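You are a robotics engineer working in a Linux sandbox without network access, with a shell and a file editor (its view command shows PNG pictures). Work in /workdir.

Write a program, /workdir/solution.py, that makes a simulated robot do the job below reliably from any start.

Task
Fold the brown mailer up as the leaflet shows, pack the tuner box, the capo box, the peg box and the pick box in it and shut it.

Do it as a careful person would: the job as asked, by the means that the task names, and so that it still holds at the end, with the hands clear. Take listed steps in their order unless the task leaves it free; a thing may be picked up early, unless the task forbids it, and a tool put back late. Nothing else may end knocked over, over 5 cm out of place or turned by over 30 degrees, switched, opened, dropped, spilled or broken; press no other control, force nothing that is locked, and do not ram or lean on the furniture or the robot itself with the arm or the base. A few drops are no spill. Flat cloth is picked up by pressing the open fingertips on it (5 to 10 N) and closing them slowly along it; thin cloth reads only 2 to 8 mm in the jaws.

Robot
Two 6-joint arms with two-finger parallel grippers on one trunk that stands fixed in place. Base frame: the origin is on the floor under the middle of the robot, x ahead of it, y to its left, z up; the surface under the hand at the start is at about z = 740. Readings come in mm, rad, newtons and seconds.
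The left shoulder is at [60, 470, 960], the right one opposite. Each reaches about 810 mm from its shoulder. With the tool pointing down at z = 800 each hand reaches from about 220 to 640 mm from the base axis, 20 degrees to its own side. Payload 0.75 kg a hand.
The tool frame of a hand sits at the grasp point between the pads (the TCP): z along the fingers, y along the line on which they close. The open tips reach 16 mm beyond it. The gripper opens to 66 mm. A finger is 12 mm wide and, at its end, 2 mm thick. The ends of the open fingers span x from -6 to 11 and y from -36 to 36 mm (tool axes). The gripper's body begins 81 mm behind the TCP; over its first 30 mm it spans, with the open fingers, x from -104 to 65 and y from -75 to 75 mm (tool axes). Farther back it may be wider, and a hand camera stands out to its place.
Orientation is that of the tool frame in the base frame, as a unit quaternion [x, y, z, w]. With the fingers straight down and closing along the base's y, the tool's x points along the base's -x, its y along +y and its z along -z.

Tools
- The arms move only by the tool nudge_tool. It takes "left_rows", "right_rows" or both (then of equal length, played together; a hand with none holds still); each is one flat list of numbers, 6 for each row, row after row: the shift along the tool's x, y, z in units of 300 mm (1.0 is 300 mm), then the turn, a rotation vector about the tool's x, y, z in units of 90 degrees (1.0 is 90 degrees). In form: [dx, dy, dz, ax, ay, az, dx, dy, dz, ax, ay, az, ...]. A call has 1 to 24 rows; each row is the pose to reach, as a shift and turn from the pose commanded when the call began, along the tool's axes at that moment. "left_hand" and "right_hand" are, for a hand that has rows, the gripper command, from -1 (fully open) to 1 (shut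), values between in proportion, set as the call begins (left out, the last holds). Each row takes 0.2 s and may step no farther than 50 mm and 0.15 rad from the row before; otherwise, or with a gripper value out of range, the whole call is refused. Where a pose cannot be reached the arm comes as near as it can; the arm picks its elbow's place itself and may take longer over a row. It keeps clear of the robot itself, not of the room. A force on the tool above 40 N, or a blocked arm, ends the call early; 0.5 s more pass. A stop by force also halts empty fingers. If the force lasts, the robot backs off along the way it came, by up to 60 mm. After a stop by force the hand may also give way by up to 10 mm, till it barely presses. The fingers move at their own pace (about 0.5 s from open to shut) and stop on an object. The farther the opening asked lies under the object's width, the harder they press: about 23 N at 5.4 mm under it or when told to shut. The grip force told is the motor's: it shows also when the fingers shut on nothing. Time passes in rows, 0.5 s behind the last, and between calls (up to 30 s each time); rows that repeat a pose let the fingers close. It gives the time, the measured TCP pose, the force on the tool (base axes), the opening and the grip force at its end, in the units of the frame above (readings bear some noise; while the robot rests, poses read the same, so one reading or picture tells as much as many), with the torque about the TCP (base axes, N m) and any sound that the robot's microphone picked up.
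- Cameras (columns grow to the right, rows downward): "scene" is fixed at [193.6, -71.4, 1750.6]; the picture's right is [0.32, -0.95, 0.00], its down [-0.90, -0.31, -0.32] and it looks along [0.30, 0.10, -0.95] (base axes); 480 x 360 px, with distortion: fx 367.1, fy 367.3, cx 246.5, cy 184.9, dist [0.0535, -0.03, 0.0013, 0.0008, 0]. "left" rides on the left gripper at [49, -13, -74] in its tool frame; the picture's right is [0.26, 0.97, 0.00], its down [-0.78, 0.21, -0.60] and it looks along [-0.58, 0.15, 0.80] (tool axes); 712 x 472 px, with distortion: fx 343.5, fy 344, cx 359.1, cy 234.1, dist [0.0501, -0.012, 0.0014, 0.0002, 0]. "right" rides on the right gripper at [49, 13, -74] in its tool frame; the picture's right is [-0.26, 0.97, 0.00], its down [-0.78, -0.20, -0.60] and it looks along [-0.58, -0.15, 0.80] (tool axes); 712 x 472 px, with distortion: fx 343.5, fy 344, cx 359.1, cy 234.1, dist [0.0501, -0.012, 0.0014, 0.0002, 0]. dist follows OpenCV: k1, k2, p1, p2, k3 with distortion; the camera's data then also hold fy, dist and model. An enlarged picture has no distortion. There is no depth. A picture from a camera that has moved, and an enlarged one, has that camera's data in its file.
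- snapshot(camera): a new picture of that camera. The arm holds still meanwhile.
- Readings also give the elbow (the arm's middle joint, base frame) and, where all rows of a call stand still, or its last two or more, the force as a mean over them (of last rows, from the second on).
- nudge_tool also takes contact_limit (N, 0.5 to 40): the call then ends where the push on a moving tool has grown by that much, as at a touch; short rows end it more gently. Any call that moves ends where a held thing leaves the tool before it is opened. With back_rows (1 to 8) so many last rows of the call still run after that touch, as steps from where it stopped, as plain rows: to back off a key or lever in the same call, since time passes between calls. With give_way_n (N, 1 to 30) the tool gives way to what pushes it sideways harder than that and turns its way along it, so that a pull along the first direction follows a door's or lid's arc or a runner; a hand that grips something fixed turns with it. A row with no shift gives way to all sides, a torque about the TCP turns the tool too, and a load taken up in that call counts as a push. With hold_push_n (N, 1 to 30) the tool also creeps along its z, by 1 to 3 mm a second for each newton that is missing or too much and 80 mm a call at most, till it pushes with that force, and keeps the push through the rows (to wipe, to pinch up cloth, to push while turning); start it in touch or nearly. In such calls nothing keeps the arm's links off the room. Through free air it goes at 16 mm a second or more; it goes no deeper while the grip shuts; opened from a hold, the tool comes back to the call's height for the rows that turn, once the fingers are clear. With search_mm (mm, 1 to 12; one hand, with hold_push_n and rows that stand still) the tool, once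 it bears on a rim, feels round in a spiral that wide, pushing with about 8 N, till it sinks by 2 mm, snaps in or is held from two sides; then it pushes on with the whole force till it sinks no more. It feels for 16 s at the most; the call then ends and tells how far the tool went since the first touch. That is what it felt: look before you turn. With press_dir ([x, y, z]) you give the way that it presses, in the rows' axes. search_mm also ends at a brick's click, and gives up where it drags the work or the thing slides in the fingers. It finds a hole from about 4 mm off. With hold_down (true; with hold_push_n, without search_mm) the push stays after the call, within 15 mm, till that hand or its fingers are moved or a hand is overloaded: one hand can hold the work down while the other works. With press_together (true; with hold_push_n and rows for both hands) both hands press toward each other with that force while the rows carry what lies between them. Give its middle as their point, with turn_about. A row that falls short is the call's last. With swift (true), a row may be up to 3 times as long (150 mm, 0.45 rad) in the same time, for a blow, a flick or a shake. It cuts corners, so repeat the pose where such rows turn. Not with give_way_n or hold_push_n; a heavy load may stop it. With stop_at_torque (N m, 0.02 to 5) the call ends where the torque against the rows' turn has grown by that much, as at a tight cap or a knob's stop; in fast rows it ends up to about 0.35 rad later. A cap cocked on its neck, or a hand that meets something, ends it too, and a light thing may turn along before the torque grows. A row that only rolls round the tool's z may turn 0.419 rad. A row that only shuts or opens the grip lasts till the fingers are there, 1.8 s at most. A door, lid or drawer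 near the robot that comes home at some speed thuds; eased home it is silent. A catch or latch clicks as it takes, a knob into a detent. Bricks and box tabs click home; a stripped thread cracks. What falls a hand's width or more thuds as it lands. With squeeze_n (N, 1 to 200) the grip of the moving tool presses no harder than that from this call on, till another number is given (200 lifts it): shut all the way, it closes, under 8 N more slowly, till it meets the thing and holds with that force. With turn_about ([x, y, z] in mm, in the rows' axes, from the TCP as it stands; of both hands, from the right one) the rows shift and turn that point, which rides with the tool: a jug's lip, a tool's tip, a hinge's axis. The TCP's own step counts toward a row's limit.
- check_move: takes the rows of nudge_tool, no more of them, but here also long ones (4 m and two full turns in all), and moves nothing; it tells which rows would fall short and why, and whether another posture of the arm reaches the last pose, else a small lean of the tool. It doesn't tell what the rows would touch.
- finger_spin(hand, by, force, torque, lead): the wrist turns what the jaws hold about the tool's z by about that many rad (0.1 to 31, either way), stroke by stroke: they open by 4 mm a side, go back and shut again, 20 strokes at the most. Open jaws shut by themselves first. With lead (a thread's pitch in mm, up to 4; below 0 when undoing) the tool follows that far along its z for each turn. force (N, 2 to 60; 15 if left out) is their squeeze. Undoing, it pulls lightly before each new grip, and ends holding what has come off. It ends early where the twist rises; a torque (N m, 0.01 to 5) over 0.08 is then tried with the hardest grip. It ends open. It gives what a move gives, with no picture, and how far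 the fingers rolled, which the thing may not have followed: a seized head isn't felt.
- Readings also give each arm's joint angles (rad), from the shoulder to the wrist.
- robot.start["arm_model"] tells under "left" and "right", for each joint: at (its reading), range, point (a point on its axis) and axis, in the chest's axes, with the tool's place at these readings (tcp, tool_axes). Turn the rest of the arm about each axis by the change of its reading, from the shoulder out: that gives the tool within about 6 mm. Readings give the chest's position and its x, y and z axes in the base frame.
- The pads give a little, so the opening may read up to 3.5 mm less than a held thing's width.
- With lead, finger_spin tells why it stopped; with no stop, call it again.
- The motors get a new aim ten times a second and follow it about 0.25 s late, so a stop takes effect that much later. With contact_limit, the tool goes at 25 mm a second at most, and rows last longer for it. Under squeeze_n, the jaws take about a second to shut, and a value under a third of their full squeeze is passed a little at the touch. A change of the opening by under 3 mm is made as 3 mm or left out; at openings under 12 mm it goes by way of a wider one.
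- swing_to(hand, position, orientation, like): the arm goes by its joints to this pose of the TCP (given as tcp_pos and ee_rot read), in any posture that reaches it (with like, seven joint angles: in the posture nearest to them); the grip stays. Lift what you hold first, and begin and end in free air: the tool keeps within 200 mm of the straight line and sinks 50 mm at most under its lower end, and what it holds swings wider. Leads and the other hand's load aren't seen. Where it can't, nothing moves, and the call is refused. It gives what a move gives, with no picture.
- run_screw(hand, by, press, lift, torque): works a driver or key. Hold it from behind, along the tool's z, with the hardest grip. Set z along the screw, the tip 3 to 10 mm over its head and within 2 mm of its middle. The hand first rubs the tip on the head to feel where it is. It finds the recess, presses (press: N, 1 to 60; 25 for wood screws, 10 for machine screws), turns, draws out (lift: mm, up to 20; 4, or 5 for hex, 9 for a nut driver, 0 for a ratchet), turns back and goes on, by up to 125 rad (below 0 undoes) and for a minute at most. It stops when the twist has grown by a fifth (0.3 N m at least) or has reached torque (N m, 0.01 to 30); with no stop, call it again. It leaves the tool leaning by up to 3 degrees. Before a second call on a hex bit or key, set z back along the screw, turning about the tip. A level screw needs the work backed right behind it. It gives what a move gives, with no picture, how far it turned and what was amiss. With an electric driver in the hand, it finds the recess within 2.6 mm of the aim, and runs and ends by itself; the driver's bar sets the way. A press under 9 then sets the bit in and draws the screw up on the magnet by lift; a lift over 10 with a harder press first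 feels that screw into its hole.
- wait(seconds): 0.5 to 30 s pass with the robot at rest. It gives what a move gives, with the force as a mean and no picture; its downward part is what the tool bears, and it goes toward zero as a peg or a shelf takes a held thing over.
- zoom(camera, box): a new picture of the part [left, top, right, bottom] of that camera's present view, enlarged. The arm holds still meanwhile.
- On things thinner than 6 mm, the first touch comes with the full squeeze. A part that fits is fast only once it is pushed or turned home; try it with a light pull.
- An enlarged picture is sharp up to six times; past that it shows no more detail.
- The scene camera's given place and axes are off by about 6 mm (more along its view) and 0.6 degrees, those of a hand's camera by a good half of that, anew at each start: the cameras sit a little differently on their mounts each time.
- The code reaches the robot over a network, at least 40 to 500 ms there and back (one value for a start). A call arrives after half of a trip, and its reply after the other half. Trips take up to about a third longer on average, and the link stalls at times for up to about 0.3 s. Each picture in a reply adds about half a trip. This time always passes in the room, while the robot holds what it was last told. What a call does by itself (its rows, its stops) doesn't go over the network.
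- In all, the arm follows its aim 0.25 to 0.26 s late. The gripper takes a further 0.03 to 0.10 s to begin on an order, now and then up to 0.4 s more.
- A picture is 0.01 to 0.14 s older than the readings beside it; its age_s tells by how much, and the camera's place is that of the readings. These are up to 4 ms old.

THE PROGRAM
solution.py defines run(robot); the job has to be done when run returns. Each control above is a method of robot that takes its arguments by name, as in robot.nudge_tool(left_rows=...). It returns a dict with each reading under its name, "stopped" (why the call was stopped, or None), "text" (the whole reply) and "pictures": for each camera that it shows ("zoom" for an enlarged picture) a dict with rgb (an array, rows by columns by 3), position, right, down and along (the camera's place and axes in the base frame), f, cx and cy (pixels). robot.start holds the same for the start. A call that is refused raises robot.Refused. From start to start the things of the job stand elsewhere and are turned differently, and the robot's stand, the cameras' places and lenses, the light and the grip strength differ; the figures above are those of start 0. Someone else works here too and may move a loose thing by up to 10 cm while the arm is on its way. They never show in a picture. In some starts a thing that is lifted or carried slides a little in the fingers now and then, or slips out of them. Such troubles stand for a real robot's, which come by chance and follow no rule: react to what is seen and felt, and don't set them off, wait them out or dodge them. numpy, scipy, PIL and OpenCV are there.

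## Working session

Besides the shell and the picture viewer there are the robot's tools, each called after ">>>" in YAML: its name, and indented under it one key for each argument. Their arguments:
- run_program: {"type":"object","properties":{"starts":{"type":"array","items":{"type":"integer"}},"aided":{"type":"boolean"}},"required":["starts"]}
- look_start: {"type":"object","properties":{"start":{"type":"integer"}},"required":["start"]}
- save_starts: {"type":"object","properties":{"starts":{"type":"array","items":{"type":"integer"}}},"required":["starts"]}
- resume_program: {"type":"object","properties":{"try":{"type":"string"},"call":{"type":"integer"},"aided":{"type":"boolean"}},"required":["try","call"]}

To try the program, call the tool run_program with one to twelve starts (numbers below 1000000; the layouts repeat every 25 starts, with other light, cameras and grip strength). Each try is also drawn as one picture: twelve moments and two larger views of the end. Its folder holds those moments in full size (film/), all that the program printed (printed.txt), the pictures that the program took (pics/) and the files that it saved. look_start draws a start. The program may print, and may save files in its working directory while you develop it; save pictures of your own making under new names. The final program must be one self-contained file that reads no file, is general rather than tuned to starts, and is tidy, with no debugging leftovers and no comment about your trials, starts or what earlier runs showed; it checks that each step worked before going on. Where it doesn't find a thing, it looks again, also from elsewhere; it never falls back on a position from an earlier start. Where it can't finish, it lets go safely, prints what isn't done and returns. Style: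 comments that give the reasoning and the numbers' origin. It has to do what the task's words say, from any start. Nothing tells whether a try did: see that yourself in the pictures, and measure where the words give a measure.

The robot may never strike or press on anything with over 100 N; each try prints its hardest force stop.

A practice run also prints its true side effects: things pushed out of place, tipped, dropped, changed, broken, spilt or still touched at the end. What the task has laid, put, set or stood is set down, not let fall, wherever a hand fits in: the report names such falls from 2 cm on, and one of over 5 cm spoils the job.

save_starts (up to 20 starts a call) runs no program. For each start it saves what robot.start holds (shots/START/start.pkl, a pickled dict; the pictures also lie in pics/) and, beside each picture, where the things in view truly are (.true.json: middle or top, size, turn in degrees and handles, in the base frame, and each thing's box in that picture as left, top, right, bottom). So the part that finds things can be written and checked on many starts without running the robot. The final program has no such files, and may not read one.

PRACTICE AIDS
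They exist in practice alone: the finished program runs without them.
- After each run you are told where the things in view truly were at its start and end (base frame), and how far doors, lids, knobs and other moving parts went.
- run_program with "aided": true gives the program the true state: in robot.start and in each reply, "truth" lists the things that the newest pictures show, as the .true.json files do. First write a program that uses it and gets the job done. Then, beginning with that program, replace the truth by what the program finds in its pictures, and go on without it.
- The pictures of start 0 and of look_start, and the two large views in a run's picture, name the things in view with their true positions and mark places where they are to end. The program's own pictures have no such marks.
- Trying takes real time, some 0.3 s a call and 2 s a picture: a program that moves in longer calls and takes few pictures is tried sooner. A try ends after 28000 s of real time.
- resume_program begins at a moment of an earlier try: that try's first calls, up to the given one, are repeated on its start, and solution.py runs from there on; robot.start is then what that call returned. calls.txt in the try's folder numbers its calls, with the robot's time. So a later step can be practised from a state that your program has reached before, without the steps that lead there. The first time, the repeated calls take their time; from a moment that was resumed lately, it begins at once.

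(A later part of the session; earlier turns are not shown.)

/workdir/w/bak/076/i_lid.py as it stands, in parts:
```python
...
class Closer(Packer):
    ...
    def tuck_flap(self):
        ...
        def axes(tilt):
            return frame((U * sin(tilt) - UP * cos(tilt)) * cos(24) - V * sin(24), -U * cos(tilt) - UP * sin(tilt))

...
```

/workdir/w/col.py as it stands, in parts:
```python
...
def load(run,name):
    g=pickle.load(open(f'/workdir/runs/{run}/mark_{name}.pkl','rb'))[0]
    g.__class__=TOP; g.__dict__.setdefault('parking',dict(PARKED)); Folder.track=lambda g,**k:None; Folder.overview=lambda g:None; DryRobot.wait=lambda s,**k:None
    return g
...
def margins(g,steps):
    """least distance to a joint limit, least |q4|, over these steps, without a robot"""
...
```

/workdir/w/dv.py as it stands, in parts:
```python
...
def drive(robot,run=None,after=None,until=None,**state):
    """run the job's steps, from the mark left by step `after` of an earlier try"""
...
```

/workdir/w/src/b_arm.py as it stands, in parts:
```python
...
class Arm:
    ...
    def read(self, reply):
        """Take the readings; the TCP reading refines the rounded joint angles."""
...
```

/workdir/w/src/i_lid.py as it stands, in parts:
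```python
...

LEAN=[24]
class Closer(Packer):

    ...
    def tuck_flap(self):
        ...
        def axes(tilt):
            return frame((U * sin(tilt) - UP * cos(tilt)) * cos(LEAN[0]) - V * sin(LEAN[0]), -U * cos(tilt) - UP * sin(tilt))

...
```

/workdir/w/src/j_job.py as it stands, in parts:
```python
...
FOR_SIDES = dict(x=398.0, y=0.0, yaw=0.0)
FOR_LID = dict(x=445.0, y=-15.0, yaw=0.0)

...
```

```bash
cd /workdir; cat w/src/h_boxes.py; cat w/t3.py
```

```text
from g_sides import *
# --------------------------------------------------------------------------
# The four boxes. Each has its size and a colour of its own: a direction
# (degrees) in the plane of log(red / green) and log(green / blue), how far
# that may stray, and the least distance from grey. The mailer's brown lies
# at 50 to 68 degrees.
# --------------------------------------------------------------------------
BOXES = {'tuner box': ((34, 58, 20), -138, 22, 0.3), 'pick box': ((34, 52, 18), 83, 12, 0.45),
         'peg box': ((34, 58, 20), 146, 22, 0.22), 'capo box': ((34, 52, 18), 7, 16, 0.4)}
FAN = np.array([[cos(a), sin(a)] for a in range(0, 360, 15)])
CUBE = np.array([[u, v, z] for u in (-0.5, 0.5) for v in (-0.5, 0.5) for z in (-0.5, 0.5)])


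class Box(namedtuple('Box', 'middle yaw size')):
    """A box at rest; its longer level edge runs along its own v."""

    def axes(self):
        return rot_z(np.radians(self.yaw))

    def corners(self):
        return self.middle + (CUBE * self.size) @ self.axes().T


def find_box(sight, name, floor=TABLE, tolerance=0.8):
    """Fit a box's outline to the patch of its colour. Returns None if no patch fits.

    A tolerance of 3 also accepts a box that is half hidden, and only places it roughly."""
    (short, long, thin), hue, stray, least = BOXES[name]
    camera = sight.camera
    a, b = np.moveaxis(-np.diff(np.log(sight.colour + 0.025), axis=2), 2, 0)
    mask = (np.abs(wrap(np.arctan2(b, a) - np.radians(hue))) < np.radians(stray)) & (np.hypot(a, b) > least)
    mask = cv2.medianBlur((mask & (sight.colour.max(2) > 0.15)).astype(np.uint8), 3)
    # The print cuts the patch into pieces; join them.
    _, labels, stats, _ = cv2.connectedComponentsWithStats(cv2.dilate(mask, np.ones((7, 7), np.uint8)))
    best, found = tolerance, None
    for label in 1 + np.argsort(-stats[1:, cv2.CC_STAT_AREA])[:3]:
        pixels = np.argwhere((labels == label) & (mask > 0))[:, ::-1]
        extent = (pixels @ FAN.T).max(0) + 0.3
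        ray = view_axes(camera) @ [*(pixels.mean(0) - [camera['cx'], camera['cy']]), camera['f']]
        mm = (floor + thin / 2 - camera['position'][2]) / ray[2]            # the size of a pixel there
        guess = camera['position'] + mm * ray
        if mm < 0 or len(pixels) * mm ** 2 < 300 or not (150 < guess[0] < 850 and abs(guess[1]) < 600):
            continue
        for size, doubt in (((short, long, thin), 1), ((thin, long, short), 1.6), ((thin, short, long), 1.6)):
            def box(x):
                return Box(np.array([x[0], x[1], floor + size[2] / 2]), x[2], np.array(size, float))

            def misses(x):
                return mm * ((project(camera, box(x).corners()) @ FAN.T).max(0) + x[3] - extent)

            start = min(([*guess[:2], yaw, 0] for yaw in range(-90, 90, 15)), key=lambda x: np.abs(misses(x)).sum())
            fit = least_squares(misses, start, loss='soft_l1', bounds=([-np.inf] * 3 + [-1.5], [np.inf] * 3 + [1.5]))
            miss = np.abs(fit.fun).mean() * doubt / (1.2 + 0.3 * mm)
            if miss < best:
                best, found = miss, box(fit.x)
    find_box.miss = best
    return found


def holding(box, R, up=0, push=NO_PUSH):
    """The fingertips 10 mm below the top of a box, or `up` higher; R is given in the box's axes."""
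    axes = box.axes() @ R
    return Pose(box.middle + (box.size[2] / 2 - 10 + up) * UP - axes @ TIP, axes, push)


def packing_axes(u):
    """The farther back a place in the mailer lies, the more the hand has to lean away from the standing lid."""
    return leaning(0, np.interp(u, (-15, 26), (7, 29)), -V)


class Packer(Sides):

    def __init__(self, robot):
        super().__init__(robot)
        self.boxes, self.packed = {}, []

    def is_clear(self, pose):
        """Does the open hand keep off the robot's deck, the leaflet and the erected mailer?"""
        points = pose.p + HAND_POINTS @ pose.R.T
        u, v, z = self.mailer.local(points).T
        mailer = (np.abs(u) < 62) & (np.abs(v) < 100) & (z < 66) | (np.abs(u - 60) < 14) & (np.abs(v) < 135) & (z < 220)
        deck = (points[:, 0] < DECK_X + 15) & (points[:, 2] < DECK_Z + 15)
        # The leaflet leans back from just behind the farthest things.
        leaflet = points[:, 0] > max(620, pose.p[0] + 40) + 0.4 * (points[:, 2] - TABLE)
        return not (deck | leaflet | mailer & (self.mailer['back'] > 45)).any()

    def search_box(self, name):
        """Roughly where a box is: by the scene camera, else by the hands' cameras from several places."""
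        box = find_box(self.overview(), name, tolerance=3)
        for place in (None, (230, 300, 1030), (420, 260, 1030), (300, 60, 1040), (260, 520, 1030)):
            for side in HAND:
                if box is None and place:
                    self.swing({side: [(np.array(place) * [1.0, side, 1], DOWN)]})
                    box = find_box(self.hand_view(side), name, tolerance=3) or find_box(self.overview(), name, tolerance=3)
                    self.park(side)
                elif box is None:
                    box = find_box(self.hand_view(side), name, tolerance=3)
        if box is None:
            raise Trouble('the %s was not found' % name)
        return box

    def choose_grip(self, side, box, grips, route):
        """The first of the grips (a turn of the box's axes, the tool's axes in them) that allows the whole route."""
        for turn, R in grips:
            turned = box._replace(yaw=box.yaw + turn)
            grasp = holding(turned, R)
            way = [withdrawn(grasp, 80), withdrawn(grasp, 30), grasp, *route(turned, R)]
            q = self.arm[side].joints_for(grasp)
            if q is not None and q[2] > 0.45 and self.is_clear(grasp) and self.arm[side].posture_for(way) is not None:
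                return (turn, R), way
        return None, None

    def take_box(self, side, name, box, grips, route):
        """Look at the box from close by, then grip it. Returns the poses of its route, or None if that failed."""
        arm = self.arm[side]
        for looks in range(5):
            grip, way = self.choose_grip(side, box, grips, route)
            if way is None:
                return None
            grips, across = [grip] + grips, box.size @ np.abs(grip[1][:, 1])
            if looks and steps_between(arm.aim(), way[0], 15, 0.25) == 1 and arm.can_follow(arm.wanted, [arm.aim()] + way):
                break
            self.swing({side: way}, jaws={side: OPEN})
            seen = find_box(self.hand_view(side), name, tolerance=3)
            if seen is None:
                return None
            box = seen._replace(yaw=box.yaw + (seen.yaw - box.yaw + 90) % 180 - 90)
            self.note(side, 'sees %s %s %.0f miss %.2f' % (name, box.middle, box.yaw, find_box.miss))
        else:
            return None
        self.move({side: way[1:3]}, step=12)
        self.note(side, 'down')
        if arm.pose()[0][2] < way[2].p[2] + 5:             # no fingertip has landed on it
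            self.grip({side: SHUT}, squeeze_n=200)
            self.note(side, 'gripped')
            if abs(arm.width + 1 - across) < 4:
                return way[3:]
        self.let_go(side, OPEN)
        return None

    def let_go(self, side, width):
        self.grip({side: width})
        now = self.arm[side].aim()
        self.move({side: [moved(now, 0), withdrawn(now, 80)]}, step=16)

    def carry_box(self, side, route):
        """Take the gripped box along its route and set it down. Returns whether it stayed in the fingers."""
        width = self.arm[side].width
        for part, step in ((route[:-2], 22), (route[-2:], 10)):
            self.move({side: part}, step=step, turn=0.11)
            self.note(side, 'carried')
            if self.arm[side].width < width - 6:
                self.let_go(side, OPEN)
                return False
        self.let_go(side, min(width + (5 if width > 45 else 12), OPEN))
        return True

    def set_aside(self, name, box):
        """Move a box to its side of the table, out of the panels' way and within easy reach."""
        side = LEFT if box.middle[1] > 0 else RIGHT
        spots = [np.array([x, y * side, box.middle[2]]) for y in (405, 490) for x in (400, 500)]
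        spot = next(p for p in spots if all(np.linalg.norm(p - b.middle) > 78 for n, b in self.boxes.items() if n != name))

        def route(start, R):
            end = start._replace(middle=spot, yaw=180 * np.round(start.yaw / 180))
            return [holding(start, R, 30), holding(end, R, 30), holding(end, R, 8), holding(end, R, 0, -1.5 * UP)]

        # Across the box is the safer grip; leaning back adds reach.
        grips = [(turn, rot_z(np.radians(way)) @ leaning(0, back, jaws))
                 for back in (0, 18, 30, 37, 42) for way in (90, 0) for jaws in (V, -V) for turn in (0, 180)]
        way = self.take_box(side, name, box, grips, route)
        done = way is not None and self.carry_box(side, way)
        self.park(side)
        if done:
            self.boxes[name] = box._replace(middle=spot, yaw=0)
        return done

    def clear_table(self):
        """The panels and the hands that fold them need the table up to 345 mm each side."""
        self.boxes = {name: self.search_box(name) for name in BOXES}
        for name in sorted(BOXES, key=lambda n: self.boxes[n].middle[0]):
            for attempt in range(5):
                if attempt:
                    self.boxes[name] = self.search_box(name)
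                x, y, _ = self.boxes[name].middle
                if abs(y) > 345 and x < 540 or self.set_aside(name, self.boxes[name]):
                    break
            else:
                raise Trouble('the %s could not be moved out of the way' % name)

    def put_in(self, side, name, box, u, v):
        """Set a box down in the mailer, its long edges along v. Returns whether that worked."""
        R = packing_axes(u)
        # Only if a box has slipped and fallen into this place does the next one go on top of it.
        under = [self.mailer.local(self.boxes[n].corners()) for n in self.packed]
        floor = max([CARD] + [c[:, 2].max() for c in under if (c[:, :2].min(0) < [u + 15, v + 26]).all() and (c[:, :2].max(0) > [u - 15, v - 26]).all()])

        def route(start, R):
            def over(u, v, z, push=NO_PUSH):
                middle = self.mailer.point([u, v, z + start.size[2] / 2])
                return holding(start._replace(middle=middle, yaw=self.mailer['yaw']), R, 0, push)

            return [holding(start, R, 78), over(-30, 150 * side, 78), over(u - 5, v, 75), over(u, v, floor + 25), over(u, v, floor, -1.5 * UP)]

        way = self.take_box(side, name, box, [(0, R), (180, R)], route)
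        if way is None or not self.carry_box(side, way):
            return False
        told = box._replace(middle=self.mailer.point([u, v, floor + box.size[2] / 2]), yaw=self.mailer['yaw'])
        self.boxes[name] = find_box(self.hand_view(side), name, TABLE + floor) or told
        self.note(side, 'put %s at %s miss %.2f' % (name, self.mailer.local(self.boxes[name].middle), find_box.miss))
        return True

    def push_box(self, side, name, goal):
        """Push a packed box along v with the shut fingertips, which fit in closer to a wall than open ones."""
        box = self.boxes[name]
        u, v, z = self.mailer.local(box.middle)
        R, way = packing_axes(u), np.sign(goal - v)

        def behind(v, gap, push=0):
            return self.at(side, (u, side * (v - way * (box.size[1] / 2 + 6.5 + gap)), z + 1), R, push=push * side * way * V)

        self.move({side: [withdrawn(behind(v, 8), 40), behind(v, 8)]}, step=14, jaws={side: SHUT})
        self.move({side: [behind(goal, 0, 0.3)]}, step=6)
        self.note(side, 'pushed')
        self.move({side: [behind(goal, 6), withdrawn(behind(goal, 6), 85)]}, step=16)
        self.boxes[name] = box._replace(middle=self.mailer.point([u, goal, z]))

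    def leave(self, side):
        """Park a hand; from over the mailer it first goes out past the front of the standing lid."""
        p, R, _ = self.arm[side].aim()
        if np.abs(self.mailer.local(p)[:2]).max() < 150:
            self.move({side: [(self.mailer.point([-35, 150 * side, 125]), R)]}, step=25)
        self.park(side)

    def is_inside(self, box):
        return (np.abs(self.mailer.local(box.middle)[:2]) < [WALL_U - 8, OUTER_V - 15]).all()

    def pack(self):
        """Two rows of two. Open fingers only fit near the middle, so a row's first box is then pushed outward."""
        for u, v, goal in ((26, 17, 41), (26, -22, None), (-15, -17, -41), (-15, 22, None)):
            name = max((n for n in BOXES if n not in self.packed), key=lambda n: (self.boxes[n].middle[1] * v > 0, self.boxes[n].middle[0]))
            for attempt in range(6):
                box = self.boxes[name] = self.search_box(name) if attempt else self.boxes[name]
                if self.is_inside(box):
                    break
                side = LEFT if box.middle[1] > 0 else RIGHT
                if attempt in (2, 4) or box.middle[0] > 600:
                    self.set_aside(name, box)
                    continue
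                done = self.put_in(side, name, box, u, v)
                if done and goal:
                    self.push_box(side, name, goal)
                self.leave(side)
                if done:
                    break
            else:
                raise Trouble('the %s could not be packed' % name)
            self.packed.append(name)
from dv import *
ims=[]
for f,a in (('073_start0/pic_163',82),('073_start1/pic_163',82)):
    cam,m,T=pickle.load(open('/workdir/runs/'+f+'.pkl','rb')); s=Sight(cam); print(cam['position'],cam['rgb'].shape)
    m=m.but(front=a); im=drawn(s,m,3); c=project(cam,m.point([-60,70,30]))*3
    x,y=c.astype(int); ims.append(im[max(0,y-200):y+200,x-330:x+330]); im=cv2.resize(cam['rgb'],None,fx=3,fy=3,interpolation=cv2.INTER_CUBIC)[:,:,::-1]; ims.append(im[max(0,y-200):y+200,x-330:x+330])
sheet(ims,2)
```

```bash
cd /workdir/w; cp -r src bak/077; python - <<'E'
import re
p='src/i_lid.py'; s=open(p).read()
s=s.replace("LEAN=[24]\n","").replace("cos(LEAN[0]) - V * sin(LEAN[0])","cos(24) - V * sin(24)")
open(p,'w').write(s)
p='src/j_job.py'; s=open(p).read()
s=s.replace("FOR_LID = dict(x=445.0, y=-15.0, yaw=0.0)","FOR_LID = dict(x=445.0, y=-15.0, yaw=-4.0)")
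open(p,'w').write(s)
E
cat > t1.py <<'E'
from col import *
import itertools
for run in ('077_start1','077_start3','077_start5','077_start7'):
    for dx,dy,yaw in ((0,0,-4),(0,0,0),(0,0,-8),(0,0,3),(-12,10,-4),(12,-10,-4),(12,10,-4),(-12,-10,-4)):
        g=load(run,'make_flap'); g.mailer.update(x=445+dx,y=-15+dy,yaw=yaw)
        a=margins(g,['make_wings'])
        g.mailer.update(lid=42,flap=47)
        print(run,dx,dy,yaw,a,margins(g,['shut']))
E
python t1.py
```

```text
077_start1 0 0 -4 make_wings:L0.23(q5)w0.44 R0.27(q5)w0.51 shut:R0.13(q1)w1.14 L0.21(q5)w0.38
077_start1 0 0 0 make_wings:L0.28(q5)w0.51 R0.22(q5)w0.47 shut:R0.06(q1)w1.23 L0.08(q5)w0.43
077_start1 0 0 -8 make_wings:L0.17(q5)w0.37 R0.33(q5)w0.49 shut:R0.19(q1)w1.05 L0.26(q1)w0.33
077_start1 0 0 3 make_wings:L0.32(q5)w0.53 R0.18(q5)w0.42 shut: FAIL the left hand cannot work at [411. -68. 965.]
077_start1 -12 10 -4 make_wings:L0.19(q5)w0.43 R0.29(q5)w0.50 shut:R0.15(q1)w1.10 L0.13(q5)w0.34
077_start1 12 -10 -4 make_wings:L0.21(q1)w0.45 R0.26(q5)w0.51 shut:R0.10(q1)w1.17 L0.17(q1)w0.41
077_start1 12 10 -4 make_wings:L0.21(q5)w0.41 R0.31(q5)w0.54 shut:R0.06(q1)w1.17 L0.26(q1)w0.36
077_start1 -12 -10 -4 make_wings:L0.25(q5)w0.47 R0.24(q5)w0.48 shut:R0.18(q1)w1.10 L0.16(q5)w0.40
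077_start3 0 0 -4 make_wings:L0.22(q5)w0.46 R0.30(q5)w0.54 shut:R0.12(q1)w1.16 L0.21(q5)w0.40
077_start3 0 0 0 make_wings:L0.28(q5)w0.53 R0.25(q5)w0.51 shut:R0.05(q1)w1.26 L0.09(q5)w0.46
077_start3 0 0 -8 make_wings:L0.17(q5)w0.39 R0.36(q5)w0.53 shut:R0.18(q1)w1.08 L0.24(q1)w0.36
077_start3 0 0 3 make_wings:L0.32(q5)w0.56 R0.21(q5)w0.46 shut: FAIL the left hand cannot work at [411. -68. 965.]
077_start3 -12 10 -4 make_wings:L0.19(q5)w0.45 R0.32(q5)w0.54 shut:R0.14(q1)w1.13 L0.13(q5)w0.37
077_start3 12 -10 -4 make_wings:L0.17(q1)w0.47 R0.28(q5)w0.55 shut:R0.09(q1)w1.20 L0.14(q1)w0.44
077_start3 12 10 -4 make_wings:L0.20(q5)w0.44 R0.34(q5)w0.57 shut:R0.06(q1)w1.20 L0.24(q1)w0.39
077_start3 -12 -10 -4 make_wings:L0.24(q5)w0.49 R0.27(q5)w0.51 shut:R0.17(q1)w1.13 L0.16(q5)w0.43
077_start5 0 0 -4 make_wings:L0.23(q5)w0.47 R0.37(q5)w0.52 shut:R0.12(q1)w1.14 L0.22(q5)w0.42
077_start5 0 0 0 make_wings:L0.29(q5)w0.55 R0.32(q5)w0.49 shut:R0.05(q1)w1.23 L0.10(q5)w0.47
077_start5 0 0 -8 make_wings:L0.18(q5)w0.40 R0.38(q1)w0.51 shut:R0.19(q1)w1.05 L0.24(q1)w0.37
077_start5 0 0 3 make_wings:L0.33(q5)w0.57 R0.28(q5)w0.44 shut: FAIL the left hand cannot work at [411. -68. 965.]
077_start5 -12 10 -4 make_wings:L0.20(q5)w0.47 R0.39(q5)w0.51 shut:R0.15(q1)w1.10 L0.14(q5)w0.38
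077_start5 12 -10 -4 make_wings:L0.17(q1)w0.48 R0.35(q5)w0.52 shut:R0.10(q1)w1.17 L0.14(q1)w0.46
077_start5 12 10 -4 make_wings:L0.21(q5)w0.45 R0.38(q1)w0.55 shut:R0.06(q1)w1.18 L0.24(q1)w0.40
077_start5 -12 -10 -4 make_wings:L0.26(q5)w0.50 R0.33(q5)w0.49 shut:R0.18(q1)w1.11 L0.18(q5)w0.44
077_start7 0 0 -4 make_wings:L0.25(q5)w0.51 R0.30(q5)w0.50 shut:R0.13(q1)w1.12 L0.22(q5)w0.45
077_start7 0 0 0 make_wings:L0.30(q5)w0.58 R0.24(q5)w0.45 shut:R0.06(q1)w1.22 L0.10(q5)w0.51
077_start7 0 0 -8 make_wings:L0.19(q5)w0.44 R0.35(q5)w0.48 shut:R0.19(q1)w1.03 L0.25(q1)w0.40
077_start7 0 0 3 make_wings:L0.34(q5)w0.61 R0.20(q5)w0.40 shut: FAIL the left hand cannot work at [411. -68. 965.]
077_start7 -12 10 -4 make_wings:L0.21(q5)w0.51 R0.32(q5)w0.49 shut:R0.15(q1)w1.09 L0.15(q5)w0.42
077_start7 12 -10 -4 make_wings:L0.18(q1)w0.52 R0.28(q5)w0.50 shut:R0.10(q1)w1.16 L0.15(q1)w0.49
077_start7 12 10 -4 make_wings:L0.23(q5)w0.49 R0.33(q5)w0.53 shut:R0.07(q1)w1.16 L0.25(q1)w0.43
077_start7 -12 -10 -4 make_wings:L0.27(q5)w0.54 R0.26(q5)w0.47 shut:R0.18(q1)w1.09 L0.18(q5)w0.47
```

```bash
cd /workdir/w; sed -i 's/FOR_LID = dict(x=445.0, y=-15.0, yaw=-4.0)/FOR_LID = dict(x=445.0, y=-15.0, yaw=-6.0)/' src/j_job.py
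cat >> dv.py <<'E'

def which(robot,pattern):
    """the run and mark whose arms and camera match the resumed moment"""
    best=[]
    for f in glob.glob(f'/workdir/runs/{pattern}/mark_*.pkl'):
        g=pickle.load(open(f,'rb'))[0]
        d=sum(np.abs(np.delete(np.array(robot.start[a.name+'_joint angles']),2)-a.q).sum() for a in g.arm.values())
        best.append((d+abs(g.__dict__.get('t_mark',robot.start['t'])-robot.start['t'])*1e-3,f))
    return sorted(best)
def auto(robot,pattern,after,until=None,**state):
    c=[f for d,f in which(robot,pattern) if f.endswith(f'mark_{after}.pkl')]
    run=c[0].split('/')[-2]; print('resuming',run,after); return drive(robot,run,after,until,**state)
E
cat > au.sh <<'E'
#!/bin/bash
cat > /workdir/solution.py <<EOF
import sys
sys.path.insert(0,'/workdir/w')
from col import *
def run(robot):
    auto(robot,$1)
EOF
E
chmod +x au.sh; ./au.sh "'077_*','pack'"; grep -h "== mark pack" ../runs/077*/printed.txt
```

```text
== mark pack call 392
== mark pack call 391
== mark pack call 384
== mark pack call 429
```

>>> resume_program:
  try: "077_start7"
  call: 429
  aided: true

```text
start 7: the program ran to its end; ended at 1269 s after 51 calls; force stops 0; side effects: none; picture: runs/078_start7/film.png
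truly, at the start (base frame, mm): brown mailer middle [355.0, -96.0, 741.0], turned -55.0 degrees; tuner box middle [465.0, 288.0, 750.0], turned -78.0 degrees; brown mailer inside top [359.0, -93.0, 743.0], turned -55.0 degrees; capo box middle [502.0, 169.0, 749.0], turned -88.0 degrees; peg box middle [635.0, -235.0, 750.0], turned -85.0 degrees; pick box middle [425.0, -340.0, 749.0], turned -114.0 degrees; brown mailer left back ear middle [358.0, 46.0, 741.0], turned to 0.0 degrees (shut 90.0, open 0.0); brown mailer right outer wall middle [425.0, -195.0, 741.0], turned to -0.0 degrees (shut 90.0, open 0.0); brown mailer right front ear middle [353.0, -237.0, 741.0], turned to -0.0 degrees (shut 90.0, open 0.0); brown mailer right wall top middle [444.0, -222.0, 741.0], turned to 0.0 degrees (shut 90.0, open 0.0); brown mailer left wall top middle [267.0, 30.0, 741.0], turned to 0.0 degrees (shut 90.0, open 0.0); brown mailer left inner wall middle [249.0, 56.0, 741.0], turned to 0.0 degrees (shut 90.0, open 0.0); brown mailer left lid wing middle [433.0, 85.0, 741.0], turned to 0.0 degrees (shut 90.0, open 0.0); brown mailer left outer wall middle [285.0, 4.0, 741.0], turned to -0.0 degrees (shut 90.0, open 0.0); brown mailer front wall middle [287.0, -144.0, 741.0], turned to 0.0 degrees (shut 90.0, open 0.0); brown mailer right inner wall middle [462.0, -247.0, 741.0], turned to 0.0 degrees (shut 90.0, open 0.0)
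truly, at the end (base frame, mm): brown mailer middle [465.0, -11.0, 741.0], turned -100.0 degrees; tuner box middle [455.0, 16.0, 753.0], turned -101.0 degrees; brown mailer inside top [469.0, -11.0, 743.0], turned -100.0 degrees; capo box middle [504.0, 25.0, 752.0], turned -111.0 degrees; peg box middle [487.0, -39.0, 753.0], turned -100.0 degrees; pick box middle [444.0, -46.0, 752.0], turned -97.0 degrees; brown mailer right lid wing middle [476.0, -110.0, 848.0], turned to 49.1 degrees (shut 90.0, open 0.0); brown mailer right wall top middle [449.0, -99.0, 798.0], turned to 94.9 degrees (shut 90.0, open 0.0); brown mailer right front ear middle [419.0, -94.0, 769.0], turned to 89.5 degrees (shut 90.0, open 0.0); brown mailer right outer wall middle [449.0, -103.0, 770.0], turned to 89.5 degrees (shut 90.0, open 0.0); brown mailer right inner wall middle [450.0, -96.0, 770.0], turned to 84.4 degrees (shut 90.0, open 0.0); brown mailer right back ear middle [481.0, -105.0, 769.0], turned to 89.5 degrees (shut 90.0, open 0.0); brown mailer left lid wing middle [510.0, 79.0, 848.0], turned to 49.5 degrees (shut 90.0, open 0.0); brown mailer left front ear middle [450.0, 84.0, 769.0], turned to 89.5 degrees (shut 90.0, open 0.0); brown mailer left wall top middle [481.0, 78.0, 798.0], turned to 93.8 degrees (shut 90.0, open 0.0); brown mailer tuck flap middle [471.0, -12.0, 905.0], turned to 72.6 degrees (shut 90.0, open 0.0)
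truly, parts that move: brown mailer left back ear turns from 90 (shut) to 0 (open) degrees: 0 at the start, -9.8 to 148.1 on the way, 89.5 at the end; brown mailer right outer wall turns from 90 (shut) to 0 (open) degrees: -0 at the start, -0.2 to 90.4 on the way, 89.5 at the end; brown mailer right front ear turns from 90 (shut) to 0 (open) degrees: -0 at the start, -46.9 to 147.4 on the way, 89.5 at the end; brown mailer right wall top turns from 90 (shut) to 0 (open) degrees: 0 at the start, -0.7 to 98.3 on the way, 94.9 at the end; brown mailer left wall top turns from 90 (shut) to 0 (open) degrees: 0 at the start, -1.4 to 96.7 on the way, 93.8 at the end; brown mailer left inner wall turns from 90 (shut) to 0 (open) degrees: 0 at the start, -0.1 to 110.7 on the way, 85.4 at the end; brown mailer left lid wing turns from 90 (shut) to 0 (open) degrees: 0 at the start, -9.7 to 89.2 on the way, 49.5 at the end; brown mailer left outer wall turns from 90 (shut) to 0 (open) degrees: -0 at the start, -0.1 to 90.6 on the way, 89.5 at the end
9 @455,-5,-15 z744 tilt3
476 down l tip [-25.1 -53.8  52. ] lag [10.5 -0.2 13.7] F [-3.  0.  2.] w 44.5 sq 0.1 back=89 bER=90 flap=140 front=89 fER=90 inR=84 lid=15 outR=90 topR=95 wingR=49 @456,-4,-16 z745 tilt4
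477 off l tip [-37.6 -60.9 122.4] lag [3.  0.9 6. ] F [-3.  2. -3.] w 44.5 sq 0.1 back=89 bER=90 flap=73 front=89 fER=90 inR=84 lid=11 outR=90 topR=95 wingR=49 @465,-11,-10
480 TRACK x=461.4 y=-15.7 yaw=-10.7 front=88 back=89 frontearR=90 backearR=90 frontearL=90 backearL=90 outerL=90 topL=83 innerL=97 outerR=90 topR=83 innerR=97 flap=89 lid=90 wingL=88 wingR=88 agree 230 0.19 | TRUE bER=90 flap=73 fEL=90 fER=90 inR=84 outR=90 topL=94 topR=95 wingL=50 wingR=49 @465,-11,-10
== mark shut call 480
## shut 33s bER=90 flap=73 fEL=90 fER=90 inR=84 outR=90 topL=94 topR=95 wingL=50 wingR=49 @465,-11,-10



                                                                                                                                                                                                                                                                                                                                                                                                                                                                                                                                                                                                                                                                                                                                                                                                                                                                                                                                                                                                                                                                                                                                                                                                                                                                                                                                                                                                                                                                                                                                                            
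place_for_lid@440 make_flap@452 make_wings@469 shut@480
back=89 bEL=90 bER=90 flap=73 front=89 fEL=90 fER=90 inL=85 inR=84 lid=11 outL=90 outR=90 topL=94 topR=95 wingL=50 wingR=49
```

```bash
cd /workdir; cut -c1-260 runs/078_start7/printed.txt | grep -v '^\s*$' | head -70
```

```text
resuming 077_start7 pack
430 TRACK x=390.6 y=9.7 yaw=0.1 front=88 back=89 frontearR=90 backearR=90 frontearL=90 backearL=90 outerL=90 topL=83 innerL=97 outerR=90 topR=83 innerR=97 agree 287 0.72 | TRUE bEL=90 fEL=90 fER=90 inL=99 outL=90 outR=90 topL=80 topR=81 wingL=1 @389,15,1
434 walls l tip [-68.9 106.3  37.9] lag [-0.3  1.   0.1] F [ 1. -1.  0.] w 8.9 sq 33.1 bEL=90 bER=90 fEL=90 fER=90 inL=100 inR=99 outL=90 outR=90 topL=80 topR=81 @388,15,1 z743 tilt1
434 walls r tip [-50.9 -70.4  41.1] lag [ 0.9  0.1 -3.1] F [-1. -1.  0.] w 8.8 sq 32.8 bEL=90 bER=90 fEL=90 fER=90 inL=100 inR=99 outL=90 outR=90 topL=80 topR=81 @388,15,1 z743 tilt1
440 TRACK x=442.9 y=-14.0 yaw=-5.5 front=88 back=89 frontearR=90 backearR=90 frontearL=90 backearL=90 outerL=90 topL=83 innerL=97 outerR=90 topR=83 innerR=97 agree 290 0.73 | TRUE bER=90 fEL=90 fER=90 inR=98 outL=90 outR=90 topL=80 topR=81 wingL=1 @442,-8,-5
== mark place_for_lid call 440
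## place_for_lid 31s bER=90 fEL=90 fER=90 inR=98 outL=90 outR=90 topL=80 topR=81 wingL=1 @442,-8,-5
444 gripped l tip [ 57.9  49.8 178. ] lag [ 0.7  0.2 -1.6] F [-8.  3.  0.] w 1.8 sq 32.9 back=89 bEL=90 fEL=90 inL=99 outL=90 topL=80 wingL=1 @442,-8,-5
446 turned l tip [ 47.5  49.4 163.4] lag [-1.   0.6 -0.8] F [-1.  0.  8.] w 1.8 sq 32.7 back=89 bEL=90 flap=100 front=89 fEL=90 inL=99 lid=2 outL=90 topL=80 wingL=1 @442,-8,-5 z743 tilt2
452 TRACK x=443.6 y=-13.9 yaw=-6.2 front=88 back=89 frontearR=90 backearR=90 frontearL=90 backearL=90 outerL=90 topL=83 innerL=97 outerR=90 topR=83 innerR=97 flap=51 agree 301 0.63 | TRUE bER=90 fEL=90 fER=90 inR=98 outL=90 outR=90 topL=80 topR=81 wingL=1 @443
== mark make_flap call 452
## make_flap 34s bER=90 fEL=90 fER=90 inR=98 outL=90 outR=90 topL=80 topR=81 wingL=1 @443,-8,-5
455 gripped l tip [ 56.  115.5 132.4] lag [ 0.5  0.6 -1.1] F [-2.  1. -1.] w 1.8 sq 33.3 bEL=90 bER=90 flap=49 inL=99 outL=90 topL=80 topR=81 @443,-8,-5
455 gripped r tip [  55.9 -116.2  135.3] lag [ 0.5  0.1 -4. ] F [-7. -6. -0.] w 1.8 sq 32.7 bEL=90 bER=90 flap=49 inL=99 outL=90 topL=80 topR=81 @443,-8,-5
457 wings l tip [-12.3 113.3  85.5] lag [-1.   2.8 -5.9] F [-1.  0.  8.] w 3.0 sq 32.7 fEL=89 fER=89 inL=84 inR=83 outL=89 outR=89 topL=97 topR=97 wingL=-10 wingR=-10 @446,-8,-5
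457 wings r tip [ -11.8 -115.9   85.8] lag [-1.5 -0.2 -6.1] F [ 0. -3.  8.] w 3.0 sq 32.9 fEL=89 fER=89 inL=84 inR=83 outL=89 outR=89 topL=97 topR=97 wingL=-10 wingR=-10 @446,-8,-5
459 waited l tip [-12.3 113.3  85.5] lag [-1.   2.8 -5.9] F [-1.  0.  8.] w 3.0 sq 32.7 bEL=89 fER=89 inL=84 inR=83 outL=89 outR=89 topL=97 topR=97 wingL=-10 wingR=-10 @446,-8,-5
461 wings l tip [ 57.  113.1 134.8] lag [ 0.8  3.  -3.5] F [-14.   8.  -2.] w 1.8 sq 33.0 bEL=90 bER=90 flap=49 inL=85 outL=90 topL=95 topR=95 wingL=-1 @443,-9,-5 z744 tilt1
461 wings r tip [  57.3 -115.9  136.4] lag [ 0.5 -0.2 -5.1] F [-8. -7. -0.] w 1.8 sq 33.1 bEL=90 bER=90 flap=49 inL=85 outL=90 topL=95 topR=95 wingL=-1 @443,-9,-5 z744 tilt1
463 wings l tip [ 23.8  80.9 132.5] lag [ 0.  -0.6 -0.7] F [-3.  3.  1.] w 2.8 sq 33.2 bEL=90 flap=47 inL=85 inR=84 lid=4 outL=90 topL=94 topR=95 wingL=88 wingR=90 @442,-9,-4 z743 tilt2
463 wings r tip [ 23.2 -80.6 133.9] lag [ 0.6  0.2 -2.1] F [2. 2. 4.] w 2.8 sq 32.6 bEL=90 flap=47 inL=85 inR=84 lid=4 outL=90 topL=94 topR=95 wingL=88 wingR=90 @442,-9,-4 z743 tilt2
464 wings l tip [-23.4  78.8  76.4] lag [1.8 1.5 1.4] F [-1.  0.  1.] w 2.9 sq 33.1 bEL=90 fER=90 inL=85 inR=84 outL=90 outR=90 topL=94 topR=95 wingL=89 wingR=89 @445,-9,-4
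464 wings r tip [-22.6 -82.7  75.2] lag [1.  2.4 2.6] F [-1. -1.  1.] w 2.5 sq 33.2 bEL=90 fER=90 inL=85 inR=84 outL=90 outR=90 topL=94 topR=95 wingL=89 wingR=89 @445,-9,-4
465 eased l tip [-19.8  80.   86.4] lag [1.6 3.3 2.1] F [-0. -3. -3.] w 2.5 sq 33.3 bEL=90 fER=90 inL=85 inR=84 outL=89 outR=89 topL=94 topR=95 wingL=88 wingR=88 @442,-9,-5 z744 tilt3
465 eased r tip [-20.3 -83.6  85.8] lag [2.2 0.3 2.7] F [0. 4. 1.] w 2.3 sq 32.9 bEL=90 fER=90 inL=85 inR=84 outL=89 outR=89 topL=94 topR=95 wingL=88 wingR=88 @442,-9,-5 z744 tilt3
466 opened l tip [-16.9  84.1  85.5] lag [-1.3 -0.8  3. ] F [ 1. -1. -3.] w 10.4 sq 0.0 bEL=90 fER=90 inL=85 inR=84 outL=90 outR=90 topL=94 topR=95 wingL=50 wingR=50 @441,-9,-5
467 off l tip [-64.1 157.5 120.7] lag [0.3 0.6 1.9] F [ 1. -2. -4.] w 10.4 sq 0.0 bEL=90 fER=90 inL=85 inR=84 outL=90 outR=90 topL=94 topR=95 wingL=50 wingR=50 @441,-9,-5
469 TRACK x=442.3 y=-14.7 yaw=-6.3 front=88 back=89 frontearR=90 backearR=90 frontearL=90 backearL=90 outerL=90 topL=83 innerL=97 outerR=90 topR=83 innerR=97 flap=53 lid=28 wingL=88 wingR=88 agree 304 0.41 | TRUE bER=90 flap=44 fEL=90 fER=90 inR=84 outR=90 top
== mark make_wings call 469
## make_wings 55s bER=90 flap=44 fEL=90 fER=90 inR=84 outR=90 topL=94 topR=95 wingL=50 wingR=50 @441,-9,-5
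472 planted r tip [ 65.2 -67.2   3.5] lag [-0.7  3.2 -0.5] F [-3. -1. 21.] w 0.0 sq 23.9 back=90 bER=90 flap=44 front=90 fER=90 inR=84 lid=24 outR=90 topR=95 wingR=50 @441,-9,-6
473 flap l tip [-28.4 -50.3  97.7] lag [-3.6 -3.7  0.8] F [-9.  7.  1.] w 37.3 sq 0.0 back=89 bER=90 flap=143 front=90 fER=90 inR=84 lid=22 outR=90 topR=95 wingR=49 @456,-2,-15 z744 tilt2
473 stop r tip [ 65.2 -67.2   3.5] lag [-0.7  3.2 -0.5] F [ 5.  3. 19.] w 0.0 sq 23.5 back=89 bER=90 flap=143 front=90 fER=90 inR=84 lid=22 outR=90 topR=95 wingR=49 @456,-2,-15 z744 tilt2
474 flap l tip [-40.3 -49.6  53.7] lag [-0.2 -4.4 10.3] F [ 4. -6. -1.] w 37.5 sq 0.1 back=89 bER=90 flap=77 front=90 fER=90 inR=84 lid=15 outR=90 topR=95 wingR=49 @457,-2,-15
474 stop r tip [ 65.2 -67.2   3.5] lag [-0.7  3.2 -0.5] F [ 4.  2. 19.] w 0.0 sq 24.7 back=89 bER=90 flap=77 front=90 fER=90 inR=84 lid=15 outR=90 topR=95 wingR=49 @457,-2,-15
475 in l tip [-22.4 -57.7  73.7] lag [11.6  3.7  7.9] F [-6.  5.  1.] w 44.5 sq 0.0 back=89 bER=90 flap=106 front=89 fER=90 inR=84 lid=10 outR=90 topR=95 wingR=49 @455,-5,-15 z744 tilt3
476 down l tip [-25.1 -53.8  52. ] lag [10.5 -0.2 13.7] F [-3.  0.  2.] w 44.5 sq 0.1 back=89 bER=90 flap=140 front=89 fER=90 inR=84 lid=15 outR=90 topR=95 wingR=49 @456,-4,-16 z745 tilt4
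477 off l tip [-37.6 -60.9 122.4] lag [3.  0.9 6. ] F [-3.  2. -3.] w 44.5 sq 0.1 back=89 bER=90 flap=73 front=89 fER=90 inR=84 lid=11 outR=90 topR=95 wingR=49 @465,-11,-10
480 TRACK x=461.4 y=-15.7 yaw=-10.7 front=88 back=89 frontearR=90 backearR=90 frontearL=90 backearL=90 outerL=90 topL=83 innerL=97 outerR=90 topR=83 innerR=97 flap=89 lid=90 wingL=88 wingR=88 agree 230 0.19 | TRUE bER=90 flap=73 fEL=90 fER=90 inR=84 outR=90 to
== mark shut call 480
## shut 33s bER=90 flap=73 fEL=90 fER=90 inR=84 outR=90 topL=94 topR=95 wingL=50 wingR=49 @465,-11,-10
place_for_lid@440 make_flap@452 make_wings@469 shut@480
back=89 bEL=90 bER=90 flap=73 front=89 fEL=90 fER=90 inL=85 inR=84 lid=11 outL=90 outR=90 topL=94 topR=95 wingL=50 wingR=49
```

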